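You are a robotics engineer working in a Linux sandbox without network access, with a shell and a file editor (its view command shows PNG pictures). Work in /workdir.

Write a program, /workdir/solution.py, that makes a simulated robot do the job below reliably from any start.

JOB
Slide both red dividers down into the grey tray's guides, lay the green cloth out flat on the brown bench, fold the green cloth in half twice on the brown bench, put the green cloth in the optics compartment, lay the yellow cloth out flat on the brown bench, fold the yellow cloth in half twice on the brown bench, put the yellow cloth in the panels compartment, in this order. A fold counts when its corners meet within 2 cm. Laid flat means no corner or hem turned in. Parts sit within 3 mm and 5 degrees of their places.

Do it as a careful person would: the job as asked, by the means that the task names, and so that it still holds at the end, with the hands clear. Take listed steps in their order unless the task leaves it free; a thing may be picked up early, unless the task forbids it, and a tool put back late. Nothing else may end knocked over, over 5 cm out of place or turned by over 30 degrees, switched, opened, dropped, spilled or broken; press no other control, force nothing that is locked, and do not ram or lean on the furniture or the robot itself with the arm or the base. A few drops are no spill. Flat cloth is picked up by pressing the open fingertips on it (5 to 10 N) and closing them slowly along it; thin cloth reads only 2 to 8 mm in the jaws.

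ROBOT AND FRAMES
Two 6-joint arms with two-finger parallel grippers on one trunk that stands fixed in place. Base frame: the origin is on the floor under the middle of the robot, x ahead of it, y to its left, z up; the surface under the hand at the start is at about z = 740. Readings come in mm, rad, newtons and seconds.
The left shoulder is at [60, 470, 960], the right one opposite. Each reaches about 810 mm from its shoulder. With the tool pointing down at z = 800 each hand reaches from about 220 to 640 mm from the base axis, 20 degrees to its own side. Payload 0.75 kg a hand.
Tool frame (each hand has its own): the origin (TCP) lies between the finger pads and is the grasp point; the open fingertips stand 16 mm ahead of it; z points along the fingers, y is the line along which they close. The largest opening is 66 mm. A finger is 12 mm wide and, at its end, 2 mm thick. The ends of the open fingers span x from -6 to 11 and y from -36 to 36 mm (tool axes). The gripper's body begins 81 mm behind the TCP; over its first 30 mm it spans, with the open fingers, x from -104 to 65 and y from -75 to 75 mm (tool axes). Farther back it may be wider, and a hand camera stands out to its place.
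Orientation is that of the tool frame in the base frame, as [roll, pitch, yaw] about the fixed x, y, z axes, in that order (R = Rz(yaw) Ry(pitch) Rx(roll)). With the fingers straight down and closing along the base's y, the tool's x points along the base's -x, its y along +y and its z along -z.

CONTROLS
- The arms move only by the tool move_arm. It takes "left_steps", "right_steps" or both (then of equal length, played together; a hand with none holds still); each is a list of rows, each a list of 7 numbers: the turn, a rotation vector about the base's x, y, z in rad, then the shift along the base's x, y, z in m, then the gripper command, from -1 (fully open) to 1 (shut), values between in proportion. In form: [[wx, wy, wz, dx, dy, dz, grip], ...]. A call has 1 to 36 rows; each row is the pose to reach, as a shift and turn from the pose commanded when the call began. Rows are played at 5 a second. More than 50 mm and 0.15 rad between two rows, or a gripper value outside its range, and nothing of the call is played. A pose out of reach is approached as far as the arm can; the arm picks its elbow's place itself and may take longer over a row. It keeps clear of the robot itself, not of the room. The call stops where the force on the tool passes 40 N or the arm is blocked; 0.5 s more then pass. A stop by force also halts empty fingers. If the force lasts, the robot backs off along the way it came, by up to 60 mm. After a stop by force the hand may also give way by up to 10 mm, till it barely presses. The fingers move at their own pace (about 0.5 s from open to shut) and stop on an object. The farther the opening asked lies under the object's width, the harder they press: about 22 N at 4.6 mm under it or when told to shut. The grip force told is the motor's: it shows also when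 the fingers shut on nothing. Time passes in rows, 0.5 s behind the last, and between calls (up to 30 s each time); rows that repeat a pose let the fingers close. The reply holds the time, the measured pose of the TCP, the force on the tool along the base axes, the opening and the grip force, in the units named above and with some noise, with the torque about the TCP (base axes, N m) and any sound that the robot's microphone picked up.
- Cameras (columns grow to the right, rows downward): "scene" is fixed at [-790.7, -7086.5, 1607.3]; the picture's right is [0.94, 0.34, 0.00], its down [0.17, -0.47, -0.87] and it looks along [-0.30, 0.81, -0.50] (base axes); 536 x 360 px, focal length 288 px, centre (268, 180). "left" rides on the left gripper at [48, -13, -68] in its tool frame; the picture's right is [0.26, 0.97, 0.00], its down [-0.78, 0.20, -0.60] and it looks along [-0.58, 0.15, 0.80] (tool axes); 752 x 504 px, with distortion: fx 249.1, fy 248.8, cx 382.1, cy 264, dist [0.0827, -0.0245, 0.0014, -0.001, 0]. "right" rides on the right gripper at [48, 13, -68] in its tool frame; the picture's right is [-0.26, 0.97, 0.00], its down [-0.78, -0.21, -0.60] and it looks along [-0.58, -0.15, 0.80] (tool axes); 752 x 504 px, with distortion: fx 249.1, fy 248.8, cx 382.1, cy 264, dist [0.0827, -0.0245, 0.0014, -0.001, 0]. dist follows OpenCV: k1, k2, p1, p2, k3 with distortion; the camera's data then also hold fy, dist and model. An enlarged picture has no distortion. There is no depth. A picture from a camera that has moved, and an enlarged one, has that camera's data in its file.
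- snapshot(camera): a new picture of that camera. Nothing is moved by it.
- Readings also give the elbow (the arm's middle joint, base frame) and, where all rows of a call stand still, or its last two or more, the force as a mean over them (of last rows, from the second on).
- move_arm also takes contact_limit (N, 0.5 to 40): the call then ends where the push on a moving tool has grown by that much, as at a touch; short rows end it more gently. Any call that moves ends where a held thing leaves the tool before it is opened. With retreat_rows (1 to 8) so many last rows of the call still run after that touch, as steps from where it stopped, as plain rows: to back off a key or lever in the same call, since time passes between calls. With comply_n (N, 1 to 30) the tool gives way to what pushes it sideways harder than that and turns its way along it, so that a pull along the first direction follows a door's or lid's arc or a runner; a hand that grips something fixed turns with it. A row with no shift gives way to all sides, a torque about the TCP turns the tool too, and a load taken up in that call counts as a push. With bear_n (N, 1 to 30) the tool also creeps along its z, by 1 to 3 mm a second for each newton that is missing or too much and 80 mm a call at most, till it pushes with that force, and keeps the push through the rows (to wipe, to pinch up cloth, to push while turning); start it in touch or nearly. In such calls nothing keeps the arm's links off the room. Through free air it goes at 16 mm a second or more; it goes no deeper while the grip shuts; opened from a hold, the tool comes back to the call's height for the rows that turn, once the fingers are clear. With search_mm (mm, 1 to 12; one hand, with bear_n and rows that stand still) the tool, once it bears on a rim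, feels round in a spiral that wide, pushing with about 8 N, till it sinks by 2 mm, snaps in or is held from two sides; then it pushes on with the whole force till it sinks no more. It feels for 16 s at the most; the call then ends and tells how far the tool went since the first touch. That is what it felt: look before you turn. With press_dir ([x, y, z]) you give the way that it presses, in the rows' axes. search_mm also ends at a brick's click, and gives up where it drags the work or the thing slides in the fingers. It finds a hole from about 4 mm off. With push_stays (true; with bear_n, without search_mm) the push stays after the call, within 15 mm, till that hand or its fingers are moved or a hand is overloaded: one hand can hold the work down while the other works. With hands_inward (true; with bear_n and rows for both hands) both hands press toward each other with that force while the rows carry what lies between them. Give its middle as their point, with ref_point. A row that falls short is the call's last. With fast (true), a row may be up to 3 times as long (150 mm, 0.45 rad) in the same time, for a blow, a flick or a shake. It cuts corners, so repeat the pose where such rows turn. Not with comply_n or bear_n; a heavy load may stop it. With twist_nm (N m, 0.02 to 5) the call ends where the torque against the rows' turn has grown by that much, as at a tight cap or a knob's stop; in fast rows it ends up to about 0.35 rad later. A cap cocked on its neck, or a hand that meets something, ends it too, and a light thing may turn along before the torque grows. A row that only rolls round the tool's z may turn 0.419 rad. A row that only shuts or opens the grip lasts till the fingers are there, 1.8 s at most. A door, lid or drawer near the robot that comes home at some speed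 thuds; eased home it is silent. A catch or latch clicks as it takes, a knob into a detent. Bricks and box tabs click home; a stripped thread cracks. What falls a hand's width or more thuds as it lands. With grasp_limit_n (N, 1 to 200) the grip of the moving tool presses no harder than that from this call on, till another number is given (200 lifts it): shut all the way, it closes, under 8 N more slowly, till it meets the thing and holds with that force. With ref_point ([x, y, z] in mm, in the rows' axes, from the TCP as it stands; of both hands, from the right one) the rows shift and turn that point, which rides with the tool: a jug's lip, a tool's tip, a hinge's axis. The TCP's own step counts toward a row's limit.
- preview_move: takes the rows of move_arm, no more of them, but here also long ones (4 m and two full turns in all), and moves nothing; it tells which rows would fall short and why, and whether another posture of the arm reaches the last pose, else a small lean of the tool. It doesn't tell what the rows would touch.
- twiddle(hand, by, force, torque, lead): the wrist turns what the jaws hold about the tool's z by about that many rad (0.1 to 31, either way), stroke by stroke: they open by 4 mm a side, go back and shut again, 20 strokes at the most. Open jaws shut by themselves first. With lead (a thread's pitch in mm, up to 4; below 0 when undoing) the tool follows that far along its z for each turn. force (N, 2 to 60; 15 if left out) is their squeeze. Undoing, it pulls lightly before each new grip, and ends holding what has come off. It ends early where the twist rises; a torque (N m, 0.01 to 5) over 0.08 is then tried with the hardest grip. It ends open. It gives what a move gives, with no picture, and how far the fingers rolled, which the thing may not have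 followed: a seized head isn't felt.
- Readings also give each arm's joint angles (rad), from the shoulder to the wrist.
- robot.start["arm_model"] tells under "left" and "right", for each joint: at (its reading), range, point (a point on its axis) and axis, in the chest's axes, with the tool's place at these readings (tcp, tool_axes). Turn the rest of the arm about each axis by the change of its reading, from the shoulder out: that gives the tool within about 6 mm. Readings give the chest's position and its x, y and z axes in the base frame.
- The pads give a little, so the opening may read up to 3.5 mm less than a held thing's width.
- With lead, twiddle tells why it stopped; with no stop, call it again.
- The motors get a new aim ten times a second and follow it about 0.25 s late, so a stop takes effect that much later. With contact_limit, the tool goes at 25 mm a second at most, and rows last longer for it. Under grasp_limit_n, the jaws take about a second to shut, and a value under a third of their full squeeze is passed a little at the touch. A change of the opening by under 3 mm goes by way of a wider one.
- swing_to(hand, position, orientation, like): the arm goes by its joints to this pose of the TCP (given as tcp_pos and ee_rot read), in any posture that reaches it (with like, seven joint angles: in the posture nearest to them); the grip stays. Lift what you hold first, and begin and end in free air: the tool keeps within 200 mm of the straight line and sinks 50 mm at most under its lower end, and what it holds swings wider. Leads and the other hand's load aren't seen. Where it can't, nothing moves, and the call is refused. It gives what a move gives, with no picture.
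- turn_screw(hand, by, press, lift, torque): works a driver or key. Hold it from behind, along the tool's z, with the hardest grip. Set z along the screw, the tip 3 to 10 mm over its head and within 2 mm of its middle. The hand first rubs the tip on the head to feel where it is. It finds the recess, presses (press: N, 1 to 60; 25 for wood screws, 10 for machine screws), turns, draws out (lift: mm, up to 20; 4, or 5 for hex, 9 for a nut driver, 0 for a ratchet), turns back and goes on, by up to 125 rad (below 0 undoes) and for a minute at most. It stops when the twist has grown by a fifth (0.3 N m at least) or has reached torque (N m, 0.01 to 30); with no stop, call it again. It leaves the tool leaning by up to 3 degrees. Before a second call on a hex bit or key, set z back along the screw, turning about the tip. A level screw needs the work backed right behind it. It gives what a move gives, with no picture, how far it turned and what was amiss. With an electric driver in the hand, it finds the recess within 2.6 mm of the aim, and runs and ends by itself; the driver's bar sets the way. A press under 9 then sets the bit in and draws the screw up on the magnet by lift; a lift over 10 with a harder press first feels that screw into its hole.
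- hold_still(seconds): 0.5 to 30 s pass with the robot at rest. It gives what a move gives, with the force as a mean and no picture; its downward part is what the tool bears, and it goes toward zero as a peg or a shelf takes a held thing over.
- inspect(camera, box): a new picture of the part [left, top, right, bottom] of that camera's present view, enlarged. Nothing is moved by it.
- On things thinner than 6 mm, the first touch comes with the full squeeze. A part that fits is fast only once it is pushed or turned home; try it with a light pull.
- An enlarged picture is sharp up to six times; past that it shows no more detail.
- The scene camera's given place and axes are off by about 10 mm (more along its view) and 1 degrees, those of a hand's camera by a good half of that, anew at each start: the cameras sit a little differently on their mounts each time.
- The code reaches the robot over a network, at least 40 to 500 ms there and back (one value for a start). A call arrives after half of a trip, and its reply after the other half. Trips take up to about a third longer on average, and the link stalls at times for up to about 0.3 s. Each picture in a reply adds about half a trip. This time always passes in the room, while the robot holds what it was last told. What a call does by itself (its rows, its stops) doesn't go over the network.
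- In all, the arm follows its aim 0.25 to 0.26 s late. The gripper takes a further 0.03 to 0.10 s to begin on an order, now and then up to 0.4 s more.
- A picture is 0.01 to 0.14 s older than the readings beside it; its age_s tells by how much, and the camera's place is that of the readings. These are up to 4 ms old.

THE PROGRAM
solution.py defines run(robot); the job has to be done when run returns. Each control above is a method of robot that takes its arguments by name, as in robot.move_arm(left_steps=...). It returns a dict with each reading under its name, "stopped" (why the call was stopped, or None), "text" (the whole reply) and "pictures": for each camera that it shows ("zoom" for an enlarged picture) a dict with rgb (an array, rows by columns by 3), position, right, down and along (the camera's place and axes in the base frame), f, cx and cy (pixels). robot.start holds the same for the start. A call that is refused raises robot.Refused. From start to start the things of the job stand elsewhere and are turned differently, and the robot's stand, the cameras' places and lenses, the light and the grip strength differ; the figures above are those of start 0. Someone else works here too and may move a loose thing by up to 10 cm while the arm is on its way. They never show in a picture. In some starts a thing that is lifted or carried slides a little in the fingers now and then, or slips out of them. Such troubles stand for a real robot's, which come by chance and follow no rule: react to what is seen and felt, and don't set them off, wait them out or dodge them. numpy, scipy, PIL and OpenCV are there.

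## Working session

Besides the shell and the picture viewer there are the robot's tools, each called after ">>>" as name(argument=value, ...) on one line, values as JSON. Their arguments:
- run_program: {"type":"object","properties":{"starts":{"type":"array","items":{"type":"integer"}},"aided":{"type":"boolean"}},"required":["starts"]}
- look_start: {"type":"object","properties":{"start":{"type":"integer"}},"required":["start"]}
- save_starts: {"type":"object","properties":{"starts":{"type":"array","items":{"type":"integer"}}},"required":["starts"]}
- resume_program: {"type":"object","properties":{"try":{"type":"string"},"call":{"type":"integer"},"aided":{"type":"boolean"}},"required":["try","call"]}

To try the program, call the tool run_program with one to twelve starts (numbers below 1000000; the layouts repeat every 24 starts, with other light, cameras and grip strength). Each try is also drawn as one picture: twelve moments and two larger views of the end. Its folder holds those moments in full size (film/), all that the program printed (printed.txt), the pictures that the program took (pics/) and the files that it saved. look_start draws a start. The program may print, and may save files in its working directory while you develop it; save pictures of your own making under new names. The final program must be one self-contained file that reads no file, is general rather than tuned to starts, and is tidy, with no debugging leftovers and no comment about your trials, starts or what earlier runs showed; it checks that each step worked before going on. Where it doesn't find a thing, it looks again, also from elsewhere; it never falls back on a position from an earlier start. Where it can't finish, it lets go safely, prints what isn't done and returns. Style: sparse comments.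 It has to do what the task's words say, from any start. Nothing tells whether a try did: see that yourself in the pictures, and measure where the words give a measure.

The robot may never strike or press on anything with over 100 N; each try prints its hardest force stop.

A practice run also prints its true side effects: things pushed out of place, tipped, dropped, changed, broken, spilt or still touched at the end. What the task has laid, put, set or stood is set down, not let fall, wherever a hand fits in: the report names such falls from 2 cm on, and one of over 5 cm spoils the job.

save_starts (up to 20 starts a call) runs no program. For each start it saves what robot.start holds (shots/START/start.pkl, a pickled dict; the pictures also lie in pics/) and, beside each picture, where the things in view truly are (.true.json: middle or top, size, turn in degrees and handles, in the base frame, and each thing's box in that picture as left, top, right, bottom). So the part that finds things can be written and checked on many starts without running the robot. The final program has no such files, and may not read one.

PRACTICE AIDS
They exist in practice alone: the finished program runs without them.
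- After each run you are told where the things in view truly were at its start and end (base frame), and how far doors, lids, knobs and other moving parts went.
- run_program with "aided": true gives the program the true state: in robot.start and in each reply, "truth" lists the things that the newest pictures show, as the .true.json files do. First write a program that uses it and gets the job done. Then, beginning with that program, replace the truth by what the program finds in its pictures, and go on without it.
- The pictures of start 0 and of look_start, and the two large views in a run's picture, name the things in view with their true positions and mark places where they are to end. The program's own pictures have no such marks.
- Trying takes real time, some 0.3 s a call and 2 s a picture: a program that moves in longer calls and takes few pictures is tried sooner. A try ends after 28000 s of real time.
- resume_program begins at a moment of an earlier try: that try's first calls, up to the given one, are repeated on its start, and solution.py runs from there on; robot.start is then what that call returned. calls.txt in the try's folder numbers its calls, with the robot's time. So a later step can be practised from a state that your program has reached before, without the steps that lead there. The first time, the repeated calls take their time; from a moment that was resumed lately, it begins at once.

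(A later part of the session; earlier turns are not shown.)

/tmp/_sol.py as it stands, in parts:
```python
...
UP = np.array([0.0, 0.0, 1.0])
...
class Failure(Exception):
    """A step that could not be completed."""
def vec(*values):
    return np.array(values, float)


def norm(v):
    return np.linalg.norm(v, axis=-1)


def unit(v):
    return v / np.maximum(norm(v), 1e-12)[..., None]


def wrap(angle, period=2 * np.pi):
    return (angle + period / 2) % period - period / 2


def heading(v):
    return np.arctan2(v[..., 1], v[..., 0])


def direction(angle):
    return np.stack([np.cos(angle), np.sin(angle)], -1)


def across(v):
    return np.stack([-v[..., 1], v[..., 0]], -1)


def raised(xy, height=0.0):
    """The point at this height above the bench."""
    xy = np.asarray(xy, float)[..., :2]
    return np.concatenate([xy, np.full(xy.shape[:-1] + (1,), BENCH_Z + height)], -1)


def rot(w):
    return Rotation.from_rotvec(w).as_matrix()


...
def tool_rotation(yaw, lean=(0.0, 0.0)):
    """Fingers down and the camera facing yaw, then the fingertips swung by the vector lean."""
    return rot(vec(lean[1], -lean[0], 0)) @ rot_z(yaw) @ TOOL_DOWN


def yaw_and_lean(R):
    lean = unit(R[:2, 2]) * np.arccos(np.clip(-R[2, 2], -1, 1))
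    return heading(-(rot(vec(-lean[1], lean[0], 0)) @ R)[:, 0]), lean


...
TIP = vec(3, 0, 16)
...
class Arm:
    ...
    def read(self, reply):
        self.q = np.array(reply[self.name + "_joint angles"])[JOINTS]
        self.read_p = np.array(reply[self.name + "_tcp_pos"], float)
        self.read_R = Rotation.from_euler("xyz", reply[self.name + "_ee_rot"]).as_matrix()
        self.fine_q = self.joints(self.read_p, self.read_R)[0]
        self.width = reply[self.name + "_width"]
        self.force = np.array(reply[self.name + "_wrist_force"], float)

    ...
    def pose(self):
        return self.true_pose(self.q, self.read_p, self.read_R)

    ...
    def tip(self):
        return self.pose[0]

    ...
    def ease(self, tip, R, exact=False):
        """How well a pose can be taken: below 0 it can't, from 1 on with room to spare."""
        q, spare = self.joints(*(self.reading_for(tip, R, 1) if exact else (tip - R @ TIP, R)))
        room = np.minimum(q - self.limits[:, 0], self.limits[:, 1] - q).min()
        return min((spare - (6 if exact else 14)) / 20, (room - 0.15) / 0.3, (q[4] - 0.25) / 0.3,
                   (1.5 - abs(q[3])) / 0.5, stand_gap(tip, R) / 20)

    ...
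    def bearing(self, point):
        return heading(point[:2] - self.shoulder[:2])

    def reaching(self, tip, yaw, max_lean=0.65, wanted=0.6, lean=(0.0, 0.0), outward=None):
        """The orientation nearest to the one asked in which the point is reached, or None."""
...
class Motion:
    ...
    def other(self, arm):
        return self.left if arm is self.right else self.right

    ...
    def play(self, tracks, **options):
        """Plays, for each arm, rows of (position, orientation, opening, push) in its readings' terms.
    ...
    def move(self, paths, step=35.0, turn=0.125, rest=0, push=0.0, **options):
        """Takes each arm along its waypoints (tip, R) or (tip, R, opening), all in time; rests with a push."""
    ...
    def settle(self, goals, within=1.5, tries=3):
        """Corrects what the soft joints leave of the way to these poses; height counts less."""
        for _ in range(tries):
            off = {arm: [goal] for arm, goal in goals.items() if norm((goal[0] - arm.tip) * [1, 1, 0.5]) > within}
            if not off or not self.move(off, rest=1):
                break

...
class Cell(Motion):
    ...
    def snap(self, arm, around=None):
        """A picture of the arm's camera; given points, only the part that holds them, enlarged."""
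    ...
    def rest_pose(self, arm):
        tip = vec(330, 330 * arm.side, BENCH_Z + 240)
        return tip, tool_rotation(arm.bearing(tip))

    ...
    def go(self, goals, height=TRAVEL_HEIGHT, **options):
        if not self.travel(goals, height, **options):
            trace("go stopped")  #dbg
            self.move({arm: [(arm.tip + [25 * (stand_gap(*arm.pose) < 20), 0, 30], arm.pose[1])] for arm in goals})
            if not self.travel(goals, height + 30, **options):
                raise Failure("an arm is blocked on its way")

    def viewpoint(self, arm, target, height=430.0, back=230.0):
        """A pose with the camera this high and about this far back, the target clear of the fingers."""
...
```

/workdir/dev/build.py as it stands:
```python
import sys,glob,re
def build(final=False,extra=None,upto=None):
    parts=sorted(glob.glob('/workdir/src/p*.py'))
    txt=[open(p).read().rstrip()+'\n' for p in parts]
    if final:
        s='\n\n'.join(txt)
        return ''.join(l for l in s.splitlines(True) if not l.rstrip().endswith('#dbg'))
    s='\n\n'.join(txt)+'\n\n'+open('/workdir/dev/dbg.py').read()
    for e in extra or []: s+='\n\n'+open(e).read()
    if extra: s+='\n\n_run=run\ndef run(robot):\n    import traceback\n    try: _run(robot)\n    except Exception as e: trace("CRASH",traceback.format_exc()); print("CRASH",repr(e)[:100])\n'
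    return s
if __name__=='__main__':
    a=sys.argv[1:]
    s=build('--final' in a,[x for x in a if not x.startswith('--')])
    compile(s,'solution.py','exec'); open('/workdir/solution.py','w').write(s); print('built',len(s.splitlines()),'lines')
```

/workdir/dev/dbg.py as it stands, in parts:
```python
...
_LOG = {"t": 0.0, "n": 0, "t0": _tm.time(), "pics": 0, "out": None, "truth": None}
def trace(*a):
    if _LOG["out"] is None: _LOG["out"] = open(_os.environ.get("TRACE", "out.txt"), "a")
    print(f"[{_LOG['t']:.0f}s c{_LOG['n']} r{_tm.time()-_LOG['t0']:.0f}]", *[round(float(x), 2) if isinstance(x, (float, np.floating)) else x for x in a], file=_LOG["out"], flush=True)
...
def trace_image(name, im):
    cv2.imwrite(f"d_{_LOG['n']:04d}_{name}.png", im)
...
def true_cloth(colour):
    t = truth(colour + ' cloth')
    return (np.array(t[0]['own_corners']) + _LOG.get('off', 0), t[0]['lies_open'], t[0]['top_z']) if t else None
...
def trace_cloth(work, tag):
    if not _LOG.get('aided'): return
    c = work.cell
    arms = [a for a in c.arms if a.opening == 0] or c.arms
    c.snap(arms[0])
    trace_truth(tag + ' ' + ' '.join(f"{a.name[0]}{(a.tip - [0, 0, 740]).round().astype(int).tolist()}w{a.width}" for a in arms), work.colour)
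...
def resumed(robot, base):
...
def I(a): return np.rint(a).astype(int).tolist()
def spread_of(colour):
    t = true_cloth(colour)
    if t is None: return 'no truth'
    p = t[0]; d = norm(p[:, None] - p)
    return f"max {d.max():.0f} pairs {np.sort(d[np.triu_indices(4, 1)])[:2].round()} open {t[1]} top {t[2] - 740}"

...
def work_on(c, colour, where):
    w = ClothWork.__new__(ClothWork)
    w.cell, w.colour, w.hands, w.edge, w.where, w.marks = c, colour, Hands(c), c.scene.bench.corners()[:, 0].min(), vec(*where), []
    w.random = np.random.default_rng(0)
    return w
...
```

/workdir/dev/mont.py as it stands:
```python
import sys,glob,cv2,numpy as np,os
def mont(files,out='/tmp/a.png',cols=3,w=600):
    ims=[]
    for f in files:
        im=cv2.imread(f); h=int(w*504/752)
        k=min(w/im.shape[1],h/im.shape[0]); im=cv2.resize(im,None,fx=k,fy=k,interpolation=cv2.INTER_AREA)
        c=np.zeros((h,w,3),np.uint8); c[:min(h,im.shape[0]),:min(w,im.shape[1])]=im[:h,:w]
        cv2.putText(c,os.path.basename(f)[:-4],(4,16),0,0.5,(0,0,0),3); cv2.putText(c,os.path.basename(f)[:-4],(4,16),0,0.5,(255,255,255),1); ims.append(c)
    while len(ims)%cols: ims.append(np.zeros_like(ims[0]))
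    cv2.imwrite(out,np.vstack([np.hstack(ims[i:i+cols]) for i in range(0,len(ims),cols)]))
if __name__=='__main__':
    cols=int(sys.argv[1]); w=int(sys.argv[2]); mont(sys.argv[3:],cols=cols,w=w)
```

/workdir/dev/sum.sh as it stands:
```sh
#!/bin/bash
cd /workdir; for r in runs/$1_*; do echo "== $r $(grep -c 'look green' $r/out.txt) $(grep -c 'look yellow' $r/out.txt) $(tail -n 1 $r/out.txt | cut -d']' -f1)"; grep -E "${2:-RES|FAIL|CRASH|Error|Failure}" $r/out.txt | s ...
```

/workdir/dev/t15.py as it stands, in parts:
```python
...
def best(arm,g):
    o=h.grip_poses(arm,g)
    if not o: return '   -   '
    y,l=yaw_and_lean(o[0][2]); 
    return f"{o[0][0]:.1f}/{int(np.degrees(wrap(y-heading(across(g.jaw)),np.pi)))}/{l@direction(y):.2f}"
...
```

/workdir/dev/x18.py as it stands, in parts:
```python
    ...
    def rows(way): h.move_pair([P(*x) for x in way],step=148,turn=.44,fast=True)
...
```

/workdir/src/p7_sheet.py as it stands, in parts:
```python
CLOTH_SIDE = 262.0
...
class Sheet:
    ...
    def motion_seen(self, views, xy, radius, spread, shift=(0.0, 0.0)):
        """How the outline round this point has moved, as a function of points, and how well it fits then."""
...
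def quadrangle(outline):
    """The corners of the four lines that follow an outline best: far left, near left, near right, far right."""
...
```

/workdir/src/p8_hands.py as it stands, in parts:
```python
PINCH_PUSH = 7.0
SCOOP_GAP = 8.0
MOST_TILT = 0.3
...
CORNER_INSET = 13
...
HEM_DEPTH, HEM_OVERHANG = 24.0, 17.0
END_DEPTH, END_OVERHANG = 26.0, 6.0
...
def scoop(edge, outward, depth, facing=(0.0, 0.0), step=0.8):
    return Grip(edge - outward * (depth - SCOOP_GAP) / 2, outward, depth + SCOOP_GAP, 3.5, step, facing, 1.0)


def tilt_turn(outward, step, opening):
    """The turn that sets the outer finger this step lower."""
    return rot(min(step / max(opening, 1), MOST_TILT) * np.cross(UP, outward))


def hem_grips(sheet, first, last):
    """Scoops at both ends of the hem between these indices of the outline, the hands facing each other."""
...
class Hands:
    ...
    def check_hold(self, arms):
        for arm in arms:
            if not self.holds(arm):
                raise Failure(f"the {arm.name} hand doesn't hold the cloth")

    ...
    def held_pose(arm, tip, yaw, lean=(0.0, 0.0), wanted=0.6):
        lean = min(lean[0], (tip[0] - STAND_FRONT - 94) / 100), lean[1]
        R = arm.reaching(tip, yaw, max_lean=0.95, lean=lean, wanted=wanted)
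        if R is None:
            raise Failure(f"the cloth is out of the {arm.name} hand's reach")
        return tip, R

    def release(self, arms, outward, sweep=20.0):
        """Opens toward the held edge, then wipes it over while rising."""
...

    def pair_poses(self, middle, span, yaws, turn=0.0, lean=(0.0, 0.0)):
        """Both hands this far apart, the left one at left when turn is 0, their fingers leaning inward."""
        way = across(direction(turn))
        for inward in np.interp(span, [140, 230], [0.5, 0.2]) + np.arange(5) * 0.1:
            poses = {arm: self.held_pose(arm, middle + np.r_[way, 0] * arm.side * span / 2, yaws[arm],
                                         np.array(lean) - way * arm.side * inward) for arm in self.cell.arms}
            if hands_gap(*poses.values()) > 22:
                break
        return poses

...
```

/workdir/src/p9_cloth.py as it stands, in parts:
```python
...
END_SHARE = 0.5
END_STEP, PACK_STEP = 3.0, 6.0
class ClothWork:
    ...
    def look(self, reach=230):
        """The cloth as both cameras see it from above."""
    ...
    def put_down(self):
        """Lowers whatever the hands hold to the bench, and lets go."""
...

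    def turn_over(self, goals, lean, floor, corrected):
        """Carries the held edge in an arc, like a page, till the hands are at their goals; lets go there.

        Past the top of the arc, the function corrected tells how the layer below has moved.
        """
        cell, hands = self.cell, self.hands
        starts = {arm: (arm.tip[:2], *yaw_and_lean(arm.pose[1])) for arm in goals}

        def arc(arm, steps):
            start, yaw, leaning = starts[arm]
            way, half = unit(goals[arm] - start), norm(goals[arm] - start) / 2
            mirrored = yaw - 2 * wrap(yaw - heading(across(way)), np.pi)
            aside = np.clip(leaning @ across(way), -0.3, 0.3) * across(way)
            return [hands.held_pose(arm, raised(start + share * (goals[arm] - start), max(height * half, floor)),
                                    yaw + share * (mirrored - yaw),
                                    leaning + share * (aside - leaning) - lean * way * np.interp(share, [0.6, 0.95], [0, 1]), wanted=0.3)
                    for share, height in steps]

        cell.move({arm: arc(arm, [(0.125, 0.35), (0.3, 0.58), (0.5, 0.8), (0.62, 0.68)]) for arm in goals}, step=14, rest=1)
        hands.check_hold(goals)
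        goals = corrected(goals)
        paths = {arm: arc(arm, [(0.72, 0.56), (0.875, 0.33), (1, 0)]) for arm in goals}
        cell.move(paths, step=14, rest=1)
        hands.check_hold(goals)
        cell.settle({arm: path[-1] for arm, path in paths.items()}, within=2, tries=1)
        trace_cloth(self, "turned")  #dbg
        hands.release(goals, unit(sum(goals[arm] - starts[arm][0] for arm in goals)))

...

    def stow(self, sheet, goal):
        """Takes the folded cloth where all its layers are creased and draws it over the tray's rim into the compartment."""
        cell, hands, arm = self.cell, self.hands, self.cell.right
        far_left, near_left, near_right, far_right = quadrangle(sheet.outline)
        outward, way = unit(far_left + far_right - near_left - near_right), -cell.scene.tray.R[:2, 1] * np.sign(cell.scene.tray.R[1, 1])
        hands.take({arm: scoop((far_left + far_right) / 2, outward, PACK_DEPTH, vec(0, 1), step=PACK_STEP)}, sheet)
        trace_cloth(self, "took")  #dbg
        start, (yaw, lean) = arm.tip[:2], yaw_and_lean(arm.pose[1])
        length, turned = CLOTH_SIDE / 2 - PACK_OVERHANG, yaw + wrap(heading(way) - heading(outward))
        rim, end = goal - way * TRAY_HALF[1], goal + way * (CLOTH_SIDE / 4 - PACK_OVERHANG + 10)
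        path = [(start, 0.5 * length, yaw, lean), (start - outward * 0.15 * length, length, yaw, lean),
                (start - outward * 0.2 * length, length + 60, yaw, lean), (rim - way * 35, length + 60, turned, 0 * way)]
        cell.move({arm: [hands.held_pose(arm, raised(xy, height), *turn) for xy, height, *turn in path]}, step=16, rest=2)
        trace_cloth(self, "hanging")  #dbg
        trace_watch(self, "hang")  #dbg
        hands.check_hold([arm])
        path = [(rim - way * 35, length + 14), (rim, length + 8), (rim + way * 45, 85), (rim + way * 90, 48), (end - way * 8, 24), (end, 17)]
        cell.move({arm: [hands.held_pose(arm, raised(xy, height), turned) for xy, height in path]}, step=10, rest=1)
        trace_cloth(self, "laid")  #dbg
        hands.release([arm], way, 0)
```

View /tmp/a.png

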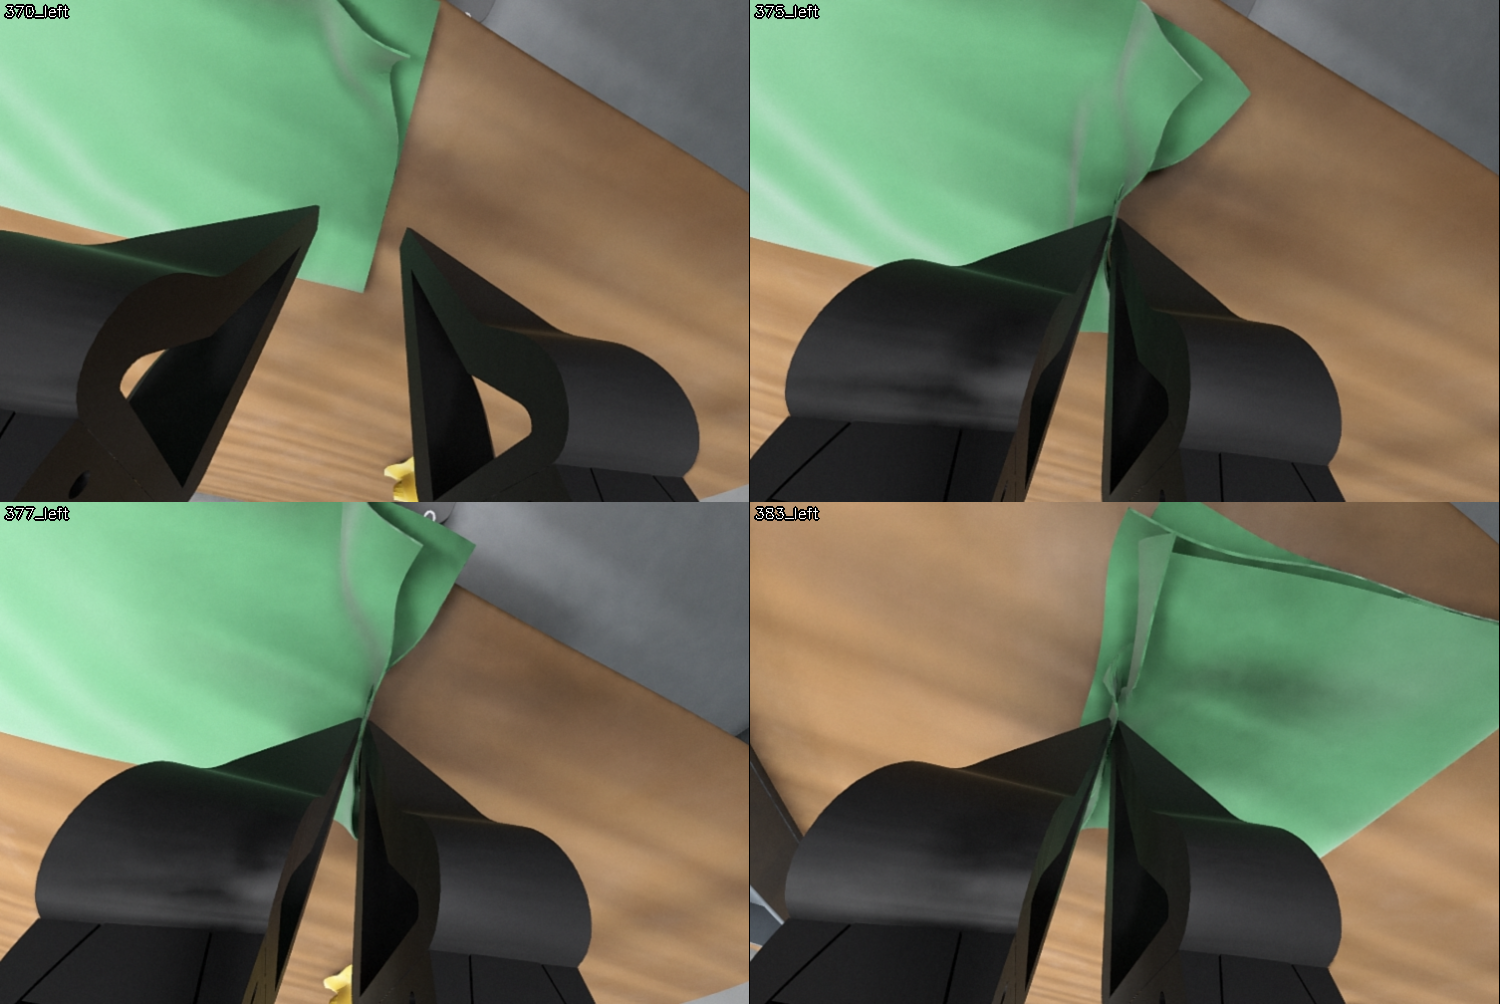

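```bash
cd /workdir; python - <<'E'
p='src/p8_hands.py'; s=open(p).read()
s=s.replace('''    def pair_poses(self''','''    def smooth(self, spots, outward, reach=34.0):
        """Holds the cloth down at these spots with one finger while the other one strokes its edge flat."""
        cell, poses, ways = self.cell, {}, {}
        for arm, xy in spots.items():
            yaw = yaw_and_lean(arm.pose[1])[0]
            R = arm.reaching(raised(xy), yaw, wanted=0.25, outward=direction(yaw) * np.sign(direction(yaw - arm.bearing(xy))[0]))
            if R is not None:
                ways[arm] = np.sign(R[:2, 1] @ outward) * R[:, 1]
                poses[arm] = raised(xy), tilt_turn(ways[arm], -2.5, reach) @ R
        if not poses:
            return
        cell.move({arm: [(tip + 35 * UP, R, 0), (tip + 12 * UP, R)] for arm, (tip, R) in poses.items()}, step=14, rest=1)
        cell.move({arm: [(tip + (3 + 5 * norm(R[:2, 2])) * UP, R)] for arm, (tip, R) in poses.items()}, step=5, rest=2, push=SMOOTH_PUSH)
        cell.play({arm: [(arm.read_p + (ways[arm] / 2 + 0.03 * UP) * w, arm.read_R, w, SMOOTH_PUSH) for w in np.minimum(np.arange(1, 10) / 7, 1) * reach]
                   for arm in poses})
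        cell.move({arm: [(arm.tip + 40 * UP, R)] for arm, (tip, R) in poses.items()}, step=12)

    def pair_poses(self''')
s=s.replace("PINCH_PUSH = 7.0\n","PINCH_PUSH, SMOOTH_PUSH = 7.0, 5.0\n")
open(p,'w').write(s)
E
cat > dev/x24.py <<'E'
def now(c):
    c.snap(c.left); t=true_cloth('green'); return t[0]-[0,0,740]
def run(robot):
    c=resumed(robot,'040_start4'); w=work_on(c,'green',(400,0)); h=w.hands; L,R=c.arms
    def take(far):
        sheet=w.look(); fl,nl,nr,fr=quadrangle(sheet.outline)
        ends=[norm(sheet.outline-p).argmin() for p in ((fr,fl) if far else (nl,nr))]
        h.take(dict(zip((R,L) if far else (L,R),hem_grips(sheet,*ends))),sheet)
        return dict(zip((L,R),(fl,fr) if far else (nl,nr))),unit(fl+fr-nl-nr)*(1 if far else -1)
    edge,out=take(True)
    c.move({a:[h.held_pose(a,raised((590,a.side*116),14),*yaw_and_lean(a.pose[1]),wanted=.3)] for a in c.arms},step=8,rest=1); h.release(c.arms,out); w.where=vec(470,0)
    for k,(lean,z) in enumerate([(.6,10),(.6,22),(.6,34),(0,30),(0,12)]*2):
        try: edge,out=take(False)
        except Failure as f: trace('RES failed',f); w.put_down(); continue
        st={a:yaw_and_lean(a.pose[1]) for a in c.arms}; x0=np.mean([a.tip[0] for a in c.arms])
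        P=lambda a,x,zz,l: h.held_pose(a,raised((x,a.side*116),zz),st[a][0],vec(l,0),wanted=.3)
        c.move({a:[P(a,x0+45,90,0),P(a,min(x0+10,365),50,lean/2),P(a,335+(z-10)*.4,z,lean)] for a in c.arms},step=14,rest=1)
        t0=now(c); tips=np.array([a.tip-[0,0,740] for a in c.arms]); held=[norm(t0-p).argmin() for p in tips]
        opp=[min((i for i in range(4) if i not in held),key=lambda i:norm(t0[i]-p)) for p in tips]
        def state():
            t=now(c); return 'over',I((t[held]-tips)[:,:2]@out),'z',I(t[held,2]),'len',I(norm((t[held]-t[opp])[:,:2])),'far',I((t[opp]-t0[opp])[:,:2]@out)
        h.release(c.arms,out); s1=state()
        h.smooth({a:p[:2]-6*out for a,p in zip(c.arms,tips)},out); s2=state()
        trace('RES',lean,z,*s1,'| smoothed',*s2)
E
python dev/build.py dev/x24.py
```

```text
built 2188 lines
```

>>> resume_program(try="040_start4", call=288, aided=true)

```text
start 4: the program ran to its end; ended at 873 s after 244 calls; force stops 0; side effects: none; picture: runs/052_start4/film.png
truly, at the start (base frame, mm): divider middle [348.0, -4.0, 762.0], turned 78.0 degrees; divider middle [535.0, -49.0, 762.0], turned 160.0 degrees; green cloth middle [342.0, 351.0, 758.0], its own corners [[341.0, 342.0, 740.0], [301.0, 293.0, 761.0], [333.0, 328.0, 807.0], [436.0, 407.0, 741.0]], 26% lying open; brown bench top [585.0, 0.0, 740.0], turned -90.0 degrees; optics compartment top [365.0, -310.0, 744.0], turned -90.0 degrees; yellow cloth middle [586.0, 267.0, 756.0], its own corners [[526.0, 355.0, 746.0], [574.0, 286.0, 740.0], [597.0, 140.0, 741.0], [635.0, 279.0, 750.0]], 22% lying open; panels compartment top [589.0, -310.0, 744.0], turned -90.0 degrees; cloth tray middle [477.0, -310.0, 757.0], turned -90.0 degrees
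truly, at the end (base frame, mm): divider middle [498.0, -310.0, 766.0], turned 90.0 degrees; divider middle [456.0, -310.0, 766.0], turned 90.0 degrees; green cloth middle [429.0, -5.0, 742.0], its own corners [[358.0, 132.0, 743.0], [556.0, 115.0, 741.0], [543.0, -144.0, 745.0], [341.0, -116.0, 752.0]], 87% lying open; brown bench top [585.0, 0.0, 740.0], turned -90.0 degrees; yellow cloth middle [591.0, 338.0, 754.0], its own corners [[582.0, 351.0, 740.0], [589.0, 335.0, 741.0], [650.0, 283.0, 741.0], [620.0, 352.0, 748.0]], 20% lying open; cloth tray middle [477.0, -310.0, 757.0], turned -90.0 degrees
```

```bash
cd /workdir; dev/sum.sh 052 "RES|CRASH|Error" 200 | head -30
```

```text
== runs/052_start4 11 0 [873s c244 r472
[579s c45] RES 0.6 10 over [18,27] z [1,9] len [259,257] far [0,0] | smoothed over [16,31] z [1,4] len [257,261] far [0,0]
[610s c66] RES 0.6 22 over [24,26] z [1,13] len [258,250] far [0,0] | smoothed over [25,26] z [1,11] len [259,251] far [0,-1]
[640s c87] RES 0.6 34 over [34,32] z [1,9] len [259,253] far [1,-2] | smoothed over [31,29] z [1,9] len [256,253] far [1,-5]
[670s c107] RES 0 30 over [33,32] z [1,12] len [259,257] far [0,0] | smoothed over [37,30] z [1,10] len [259,255] far [3,-1]
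[702s c129] RES 0 12 over [25,30] z [1,9] len [249,256] far [0,0] | smoothed over [31,28] z [1,9] len [255,254] far [0,0]
[735s c151] RES 0.6 10 over [34,24] z [1,11] len [257,251] far [0,0] | smoothed over [31,22] z [1,9] len [256,249] far [-2,-1]
[766s c173] RES 0.6 22 over [35,36] z [1,7] len [257,258] far [0,0] | smoothed over [33,33] z [1,7] len [255,255] far [0,0]
[799s c195] RES 0.6 34 over [42,37] z [1,9] len [259,255] far [0,0] | smoothed over [45,35] z [1,9] len [259,254] far [3,-1]
[829s c215] RES 0 30 over [-14,-14] z [6,18] len [193,199] far [0,0] | smoothed over [-16,-14] z [6,9] len [192,199] far [-1,-1]
[873s c244] RES 0 12 over [-15,-1] z [3,11] len [208,208] far [2,1] | smoothed over [-21,-4] z [3,12] len [199,204] far [5,1]
```

```bash
cd /workdir; cat > dev/x25.py <<'E'
def now(c):
    c.snap(c.left); t=true_cloth('green'); return t[0]-[0,0,740]
def side(c,tag):
    for arm,xy in ((c.left,(255,112)),(c.right,(290,-138))):
        tip=raised(vec(*xy)+[30,arm.side*75],25); R=tool_rotation(-arm.side*np.pi/2,vec(0,-arm.side*.7))
        c.go({arm:(tip,R,66)},rest=1)
        trace_image('s'+tag+arm.name[0],c.snap(arm,np.vstack([raised(vec(*xy)+35*direction(np.arange(8)*np.pi/4),z) for z in (0,30)])).rgb[...,::-1])
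def run(robot):
    c=resumed(robot,'051_start4'); w=work_on(c,'green',(330,0)); h=w.hands; L,R=c.arms
    trace('RES',I(now(c))); side(c,'0')
    out=vec(-1,-.15)
    for k,d in enumerate((0,-8)):
        spots={L:vec(283+d,109),R:vec(316+d,-127)}
        c.go({a:(raised(spots[a],50),tool_rotation(-a.side*np.pi/2+.15),0) for a in c.arms})
        h.smooth(spots,unit(out)); trace('RES',I(now(c))); side(c,str(k+1))
E
python dev/build.py dev/x25.py
```

```text
built 2179 lines
```

>>> resume_program(try="051_start4", call=317, aided=true)

```text
start 4: the program ran to its end; ended at 577 s after 16 calls; force stops 2, the hardest at 45 N; side effects: cloth tray is still touched; picture: runs/053_start4/film.png
truly, at the start (base frame, mm): divider middle [348.0, -4.0, 762.0], turned 78.0 degrees; divider middle [535.0, -49.0, 762.0], turned 160.0 degrees; green cloth middle [342.0, 351.0, 758.0], its own corners [[341.0, 342.0, 740.0], [301.0, 293.0, 761.0], [333.0, 328.0, 807.0], [436.0, 407.0, 741.0]], 26% lying open; brown bench top [585.0, 0.0, 740.0], turned -90.0 degrees; optics compartment top [365.0, -310.0, 744.0], turned -90.0 degrees; yellow cloth middle [586.0, 267.0, 756.0], its own corners [[526.0, 355.0, 746.0], [574.0, 286.0, 740.0], [597.0, 140.0, 741.0], [635.0, 279.0, 750.0]], 22% lying open; panels compartment top [589.0, -310.0, 744.0], turned -90.0 degrees; cloth tray middle [477.0, -310.0, 757.0], turned -90.0 degrees
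truly, at the end (base frame, mm): divider middle [498.0, -310.0, 766.0], turned 90.0 degrees; divider middle [456.0, -310.0, 766.0], turned 90.0 degrees; green cloth middle [323.0, -6.0, 742.0], its own corners [[239.0, 114.0, 741.0], [243.0, 111.0, 751.0], [286.0, -143.0, 750.0], [280.0, -135.0, 743.0]], 51% lying open; brown bench top [585.0, 0.0, 740.0], turned -90.0 degrees; yellow cloth middle [591.0, 338.0, 754.0], its own corners [[582.0, 351.0, 740.0], [589.0, 335.0, 741.0], [650.0, 283.0, 741.0], [620.0, 352.0, 748.0]], 20% lying open; cloth tray middle [477.0, -310.0, 757.0], turned -90.0 degrees
CRASH Failure('an arm is blocked on its way')
```

```bash
cd /workdir; dev/sum.sh 053 "RES|CRASH|Error|Fail" 200 | head -30; python dev/mont.py 2 700 runs/053_start4/d_*_s[0-9]*.png
```

```text
== runs/053_start4 0 0 
[0s c1] RES [[238,114,1],[254,112,22],[294,-140,16],[279,-134,3]]
[568s c11] RES [[240,115,1],[244,112,11],[287,-142,10],[281,-134,3]]
[577s c16] CRASH Traceback (most recent call last):
    h.smooth(spots,unit(out)); trace('RES',I(now(c))); side(c,str(k+1))
    raise Failure("an arm is blocked on its way")
<run_path>.Failure: an arm is blocked on its way
```

View /tmp/a.png

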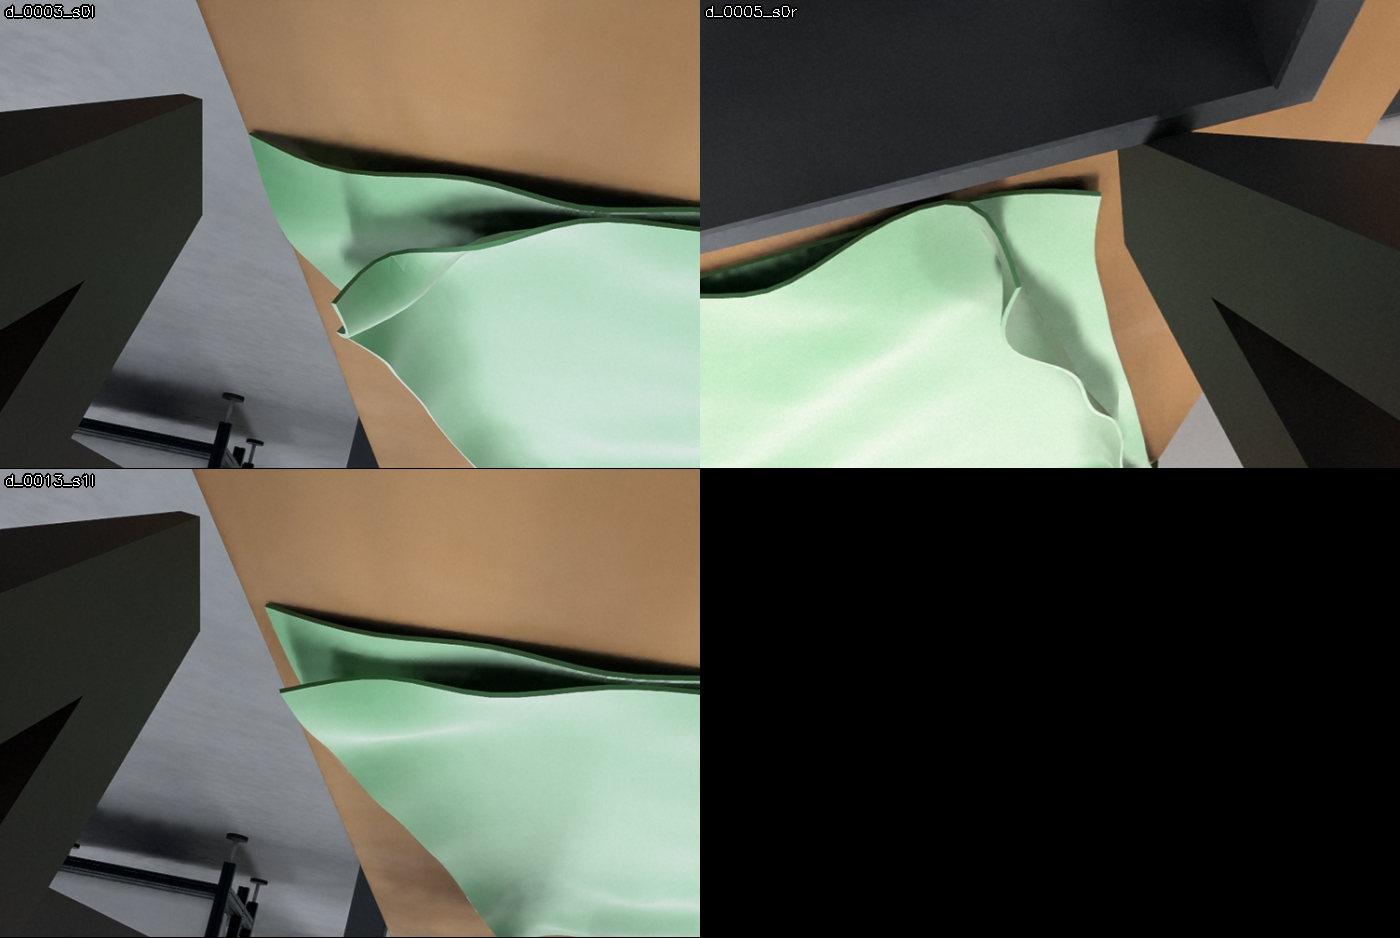

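```bash
cd /workdir; python - <<'E'
p='src/p9_cloth.py'; s=open(p).read()
a=s.index("    def turn_over"); b=s.index("    def stow")
s=s[:a]+'''    def turn_over(self, goals, way, lean, floor, corrected):
        """Carries the held edge in an arc, like a page, till the hands are at their goals; lets go there.

        Past the top of the arc, the function corrected tells how the layer below has moved.
        """
        cell, hands, half = self.cell, self.hands, norm(way) / 2
        starts, outward = {arm: yaw_and_lean(arm.pose[1]) for arm in goals}, unit(way)

        def arc(arm, steps):
            yaw, leaning = starts[arm]
            mirrored = yaw - 2 * wrap(yaw - heading(across(way)), np.pi)
            aside = np.clip(leaning @ across(outward), -0.3, 0.3) * across(outward)
            return [hands.held_pose(arm, raised(goals[arm] - (1 - share) * way, max(height * half, floor)), yaw + share * (mirrored - yaw),
                                    leaning + share * (aside - leaning) - lean * outward * np.interp(share, [0.6, 0.95], [0, 1]), wanted=0.3)
                    for share, height in steps]

        cell.move({arm: arc(arm, [(0.14, 0.4), (0.3, 0.58), (0.5, 0.8), (0.62, 0.68)]) for arm in goals}, step=14, rest=1)
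        hands.check_hold(goals)
        goals = corrected()
        paths = {arm: arc(arm, [(0.72, 0.56), (0.875, 0.33), (1, 0)]) for arm in goals}
        cell.move(paths, step=14, rest=1)
        hands.check_hold(goals)
        cell.settle({arm: path[-1] for arm, path in paths.items()}, within=2, tries=1)
        trace_cloth(self, "turned")  #dbg
        hands.release(goals, outward)
        trace_cloth(self, "released")  #dbg
        hands.smooth({arm: goal - 6 * outward for arm, goal in goals.items()}, outward)

    def first_fold(self, sheet):
        """Lays the far hem on the near one."""
        far_left, near_left, near_right, far_right = quadrangle(sheet.outline)
        along = unit(near_left - near_right)
        left, right = self.cell.arms
        ends = (norm(sheet.outline - corner).argmin() for corner in (far_right, far_left))
        self.hands.take(dict(zip((right, left), hem_grips(sheet, *ends))), sheet)
        trace_cloth(self, "took")  #dbg
        corners = {left: near_left, right: near_right}
        goals = {arm: corner - arm.side * CORNER_INSET * along - HEM_OVERHANG * across(along) for arm, corner in corners.items()}

        def corrected():
            fits = {arm: sheet.motion_seen([self.cell.snap(arm)], corner, 60, [8, 8, 0.05]) for arm, corner in corners.items()}
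            return {arm: moved(goals[arm]) if misfit < 3 else goals[arm] for arm, (moved, misfit) in fits.items()}

        self.turn_over(goals, across(along) * (CLOTH_SIDE - 2 * HEM_OVERHANG), 0.6, 10, corrected)
        self.where = (near_left + near_right) / 2 - across(along) * CLOTH_SIDE / 4

    def second_fold(self, sheet):
        """Draws the doubled cloth within the right hand's reach and lays its right end on the left one."""
        cell, (watcher, arm) = self.cell, self.cell.arms
        far_left, near_left, near_right, far_right = quadrangle(sheet.outline)
        end, other_end = near_right + END_SHARE * (far_right - near_right), near_left + END_SHARE * (far_left - near_left)
        outward = unit(end - other_end)
        self.hands.take({arm: scoop(end, outward, END_DEPTH, step=END_STEP)}, sheet)
        trace_cloth(self, "took")  #dbg
        goal = other_end + END_OVERHANG * outward
        draw = next(d for d in range(0, 250, 10) if norm(goal + d * outward - arm.shoulder[:2]) < 575) * outward
        cell.move({arm: [(raised(arm.tip, 46), arm.pose[1]), (raised(arm.tip[:2] + draw, 46), arm.pose[1])],
                   watcher: [cell.viewpoint(watcher, raised(other_end + draw), height=300, back=200)]}, step=12, rest=1)
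        trace_cloth(self, f"drawn {draw}")  #dbg

        def measured(shift):
            view = cell.snap(watcher, raised(other_end + shift + 120 * direction(np.arange(8) * np.pi / 4)))
            moved, misfit = sheet.motion_seen([view], other_end, 100, [10, 10, 0.1], shift)
            if misfit > 4:
                raise Failure("the lower half has moved")
            self.where = moved(other_end + outward * CLOTH_SIDE / 4)
            return moved

        moved = measured(draw)
        self.turn_over({arm: moved(goal)}, moved(goal) - moved(end - 20 * outward), 0.0, 13,
                       lambda: {arm: measured(moved(other_end) - other_end)(goal)})

'''+s[b:]
open(p,'w').write(s)
E
cat > dev/x16.py <<'E'
def run(robot):
    c=resumed(robot,'040_start4'); w=work_on(c,'green',(400,0)); _LOG['watch']=1
    sheet=w.look(); trace('RES flat',spread_of(w.colour))
    w.first_fold(sheet); sheet=w.look(190); trace('RES F1',spread_of(w.colour))
    w.second_fold(sheet); sheet=w.look(150); trace('RES F2',spread_of(w.colour))
E
python dev/build.py dev/x16.py
```

```text
built 2170 lines
```

>>> resume_program(try="040_start4", call=288, aided=true)

```text
start 4: the program ran to its end; ended at 595 s after 57 calls; force stops 0; side effects: none; picture: runs/054_start4/film.png
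truly, at the start (base frame, mm): divider middle [348.0, -4.0, 762.0], turned 78.0 degrees; divider middle [535.0, -49.0, 762.0], turned 160.0 degrees; green cloth middle [342.0, 351.0, 758.0], its own corners [[341.0, 342.0, 740.0], [301.0, 293.0, 761.0], [333.0, 328.0, 807.0], [436.0, 407.0, 741.0]], 26% lying open; brown bench top [585.0, 0.0, 740.0], turned -90.0 degrees; optics compartment top [365.0, -310.0, 744.0], turned -90.0 degrees; yellow cloth middle [586.0, 267.0, 756.0], its own corners [[526.0, 355.0, 746.0], [574.0, 286.0, 740.0], [597.0, 140.0, 741.0], [635.0, 279.0, 750.0]], 22% lying open; panels compartment top [589.0, -310.0, 744.0], turned -90.0 degrees; cloth tray middle [477.0, -310.0, 757.0], turned -90.0 degrees
truly, at the end (base frame, mm): divider middle [498.0, -310.0, 766.0], turned 90.0 degrees; divider middle [456.0, -310.0, 766.0], turned 90.0 degrees; green cloth middle [332.0, -7.0, 746.0], its own corners [[275.0, 72.0, 741.0], [275.0, 54.0, 745.0], [283.0, 68.0, 750.0], [238.0, -61.0, 741.0]], 32% lying open; brown bench top [585.0, 0.0, 740.0], turned -90.0 degrees; optics compartment top [365.0, -310.0, 744.0], turned -90.0 degrees; yellow cloth middle [591.0, 338.0, 754.0], its own corners [[582.0, 351.0, 740.0], [589.0, 335.0, 741.0], [650.0, 283.0, 741.0], [620.0, 352.0, 748.0]], 20% lying open; panels compartment top [589.0, -310.0, 744.0], turned -90.0 degrees; cloth tray middle [477.0, -310.0, 757.0], turned -90.0 degrees
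```

```bash
cd /workdir; cut -c1-170 runs/054_start4/out.txt | tail -n +4 | head -50; python dev/mont.py 3 560 $(ls runs/054_start4/pics/*zoom*.png | tail -n 6)
```

```text
[516s c5 r5] motion [0.25 0.07] 0.71 0.6 78
[516s c6 r6] motion [0.48 1.77] 0.19 0.39 78
[525s c11 r14] closed [([-0.5, -0.3, 3.6], 0.0), ([4.6, 0.2, 2.5], 1.9)]
[527s c12 r17] took [('r', 0.0, 92, 0.3), ('l', 0.0, -85, 0.15)]
[528s c14 r19] motion [-7.14 -1.97] -0.0 0.5 69
[528s c15 r20] motion [-0.08 -2.83] 0.72 0.76 72
[537s c20 r30] closed [([1.3, 3.7, 3.2], 1.6), ([0.9, 0.3, 2.3], 1.6)]
[539s c21 r32] took [('r', 1.5, 92, 0.3), ('l', 1.5, -85, 0.15)]
[539s c22 r33] took l[482, 118, 16]w1.5 r[492, -118, 13]w1.5 [[254, 122, 1], [481, 125, 22], [493, -128, 24], [281, -129, 6]] 0.82 36.0
[542s c24 r40] motion [-7.84 -0.37] 1.98 0.52 99
[542s c25 r41] motion [ 2.24 -1.37] 1.9 0.39 92
[546s c27 r48] turned l[269, 110, 10]w1.3 r[300, -120, 11]w1.6 [[247, 123, 1], [268, 117, 17], [297, -132, 21], [278, -128, 5]] 0.48 31.0
[550s c30 r56] released l[242, 110, 71]w19.6 r[272, -123, 72]w20.1 [[247, 122, 1], [255, 118, 15], [279, -133, 1], [277, -128, 1]] 0.5 15.0
[562s c37 r73] look green area 0.507 sure 1.00 sides [128. 257. 132. 271.] gaps [2.3 1.5 0.5 4.4] [[373, 145], [248, 121], [287, -133], [419, -122]]
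[562s c37 r73]    truth [[242, 120, 1], [248, 117, 11], [285, -133, 1], [284, -128, 1]] 0.51 12.0
[562s c37 r73] RES F1 max 257 pairs [ 5. 12.] open 0.51 top 12.0
[566s c39 r76] motion [-0.21 -0.02] 0.3 0.4 59
[572s c42 r85] closed [([2.9, -2.0, 3.1], 4.0)]
[574s c43 r88] took [('r', 1.1, 9, 0.09)]
[574s c44 r89] took r[344, -96, 19]w1.1 [[243, 120, 1], [248, 117, 11], [297, -124, 1], [290, -121, 1]] 0.48 27.0
[580s c46 r100] drawn [ 14.54 -88.82] r[358, -186, 44]w1.1 [[276, 71, 1], [277, 51, 9], [304, -204, 5], [268, -178, 4]] 0.51 48.0
[580s c47 r101] motion [ 33.89 -62.77] -10.43 0.7 234
[584s c49 r109] motion [ 33.93 -62.87] -9.91 0.56 203
[587s c51 r116] turned r[345, 64, 14]w1.1 [[276, 74, 1], [276, 55, 5], [283, 68, 9], [239, -60, 1]] 0.32 30.0
[591s c54 r121] released l[254, 151, 233]w66.0 r[346, 93, 72]w19.9 [[276, 73, 1], [276, 55, 5], [284, 69, 10], [239, -60, 1]] 0.32 29.0
[595s c57 r124] look green area 0.313 sure 1.00 sides [143. 185. 171. 123.] gaps [ 2.8 13.  31.8  0.2] [[407, 74], [265, 71], [251, -113], [410, -49]]
[595s c57 r124]    truth [[276, 73, 1], [276, 55, 5], [284, 69, 10], [239, -60, 1]] 0.32 29.0
[595s c57 r124] RES F2 max 138 pairs [13. 17.] open 0.32 top 29.0
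```

View /tmp/a.png

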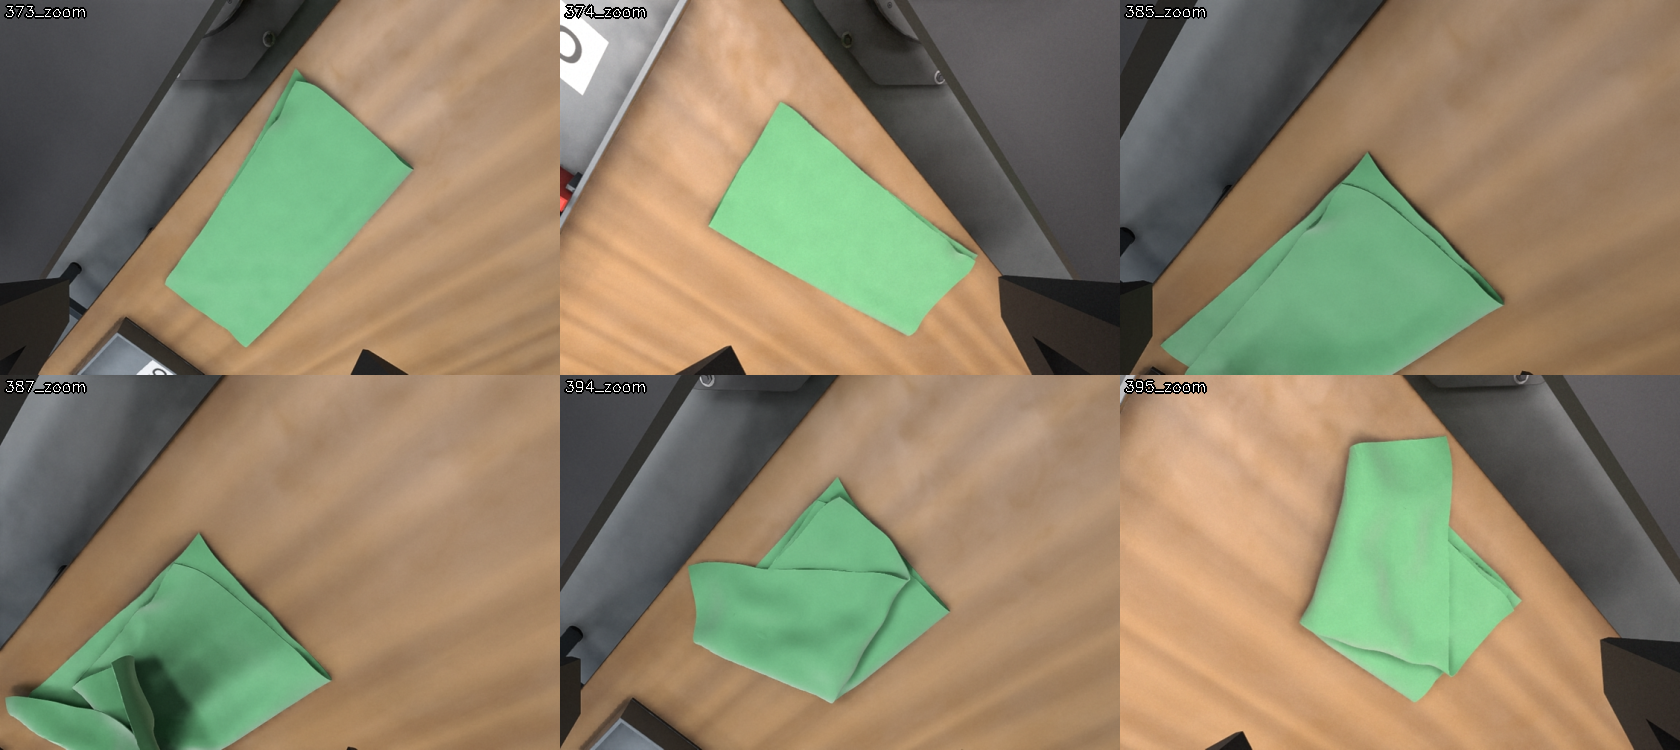

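```bash
cd /workdir; cat > dev/x26.py <<'E'
def run(robot):
    c=resumed(robot,'040_start4'); w=work_on(c,'green',(400,0)); h=w.hands; L,R=c.arms
    for arm,xy,yaw,lean in ((L,(480,100),-np.pi/2,.15),(R,(480,-100),np.pi/2,.3),(R,(345,-70),0.,0.),(L,(345,70),0.,0.),(R,(400,-10),np.pi/2,.15),(R,(345,-70),np.pi,0.)):
        R0=tool_rotation(yaw,lean*direction(yaw)); tip=raised(xy); out=R0[:,1]
        if arm.ease(tip,R0)<0: trace('RES skip'); continue
        c.go({c.other(arm):c.rest_pose(c.other(arm)),arm:(tip+30*UP,R0,60)},rest=1)
        T=lambda t: rot(t*np.cross(UP,out))
        c.move({arm:[(tip+12*UP,T(.08)@R0)]},step=14,rest=1)
        c.move({arm:[(tip+(3+5*lean)*UP,T(.08)@R0)]},step=5,rest=2,push=7)
        p0,Rr=arm.read_p,T(.08).T@arm.read_R; rows=[]; P0=arm.read_R
        for t in (.08,.05,.025,0,-.025,-.05,-.08,-.05,-.025,0,.025,.05,.08):
            Rn=T(t)@Rr
            c.play({arm:[(p0+(P0-Rn)@TIP+(abs(t)-.08)*30*UP,Rn,60,7)]*3})
            p,Rt=arm.pose; rows.append((round(-Rt[2,1],3),round(p[2]-740,1),round(arm.force[2])))
        a=np.array(rows); best=min((np.std(a[:,1]-30*np.abs(a[:,0]-e)),e) for e in np.arange(-.06,.06,.001))
        trace('RES',arm.name,xy,round(yaw,1),'level at',round(best[1],3),'rms',round(best[0],2),np.array(rows)[:,:2].tolist(),a[:,2].astype(int).tolist())
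        c.move({arm:[(tip+40*UP,R0)]},step=12)
E
python dev/build.py dev/x26.py
```

```text
built 2182 lines
```

>>> resume_program(try="040_start4", call=288, aided=true)

```text
start 4: the program ran to its end; ended at 661 s after 102 calls; force stops 0; side effects: none; picture: runs/055_start4/film.png
truly, at the start (base frame, mm): divider middle [348.0, -4.0, 762.0], turned 78.0 degrees; divider middle [535.0, -49.0, 762.0], turned 160.0 degrees; green cloth middle [342.0, 351.0, 758.0], its own corners [[341.0, 342.0, 740.0], [301.0, 293.0, 761.0], [333.0, 328.0, 807.0], [436.0, 407.0, 741.0]], 26% lying open; brown bench top [585.0, 0.0, 740.0], turned -90.0 degrees; optics compartment top [365.0, -310.0, 744.0], turned -90.0 degrees; yellow cloth middle [586.0, 267.0, 756.0], its own corners [[526.0, 355.0, 746.0], [574.0, 286.0, 740.0], [597.0, 140.0, 741.0], [635.0, 279.0, 750.0]], 22% lying open; panels compartment top [589.0, -310.0, 744.0], turned -90.0 degrees; cloth tray middle [477.0, -310.0, 757.0], turned -90.0 degrees
truly, at the end (base frame, mm): divider middle [498.0, -310.0, 766.0], turned 90.0 degrees; divider middle [456.0, -310.0, 766.0], turned 90.0 degrees; green cloth middle [395.0, 1.0, 741.0], its own corners [[254.0, 122.0, 742.0], [516.0, 138.0, 741.0], [536.0, -127.0, 741.0], [273.0, -129.0, 745.0]], 98% lying open; brown bench top [585.0, 0.0, 740.0], turned -90.0 degrees; optics compartment top [365.0, -310.0, 744.0], turned -90.0 degrees; yellow cloth middle [591.0, 338.0, 754.0], its own corners [[582.0, 351.0, 740.0], [589.0, 335.0, 741.0], [650.0, 283.0, 741.0], [620.0, 352.0, 748.0]], 20% lying open; panels compartment top [589.0, -310.0, 744.0], turned -90.0 degrees; cloth tray middle [477.0, -310.0, 757.0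], turned -90.0 degrees
```

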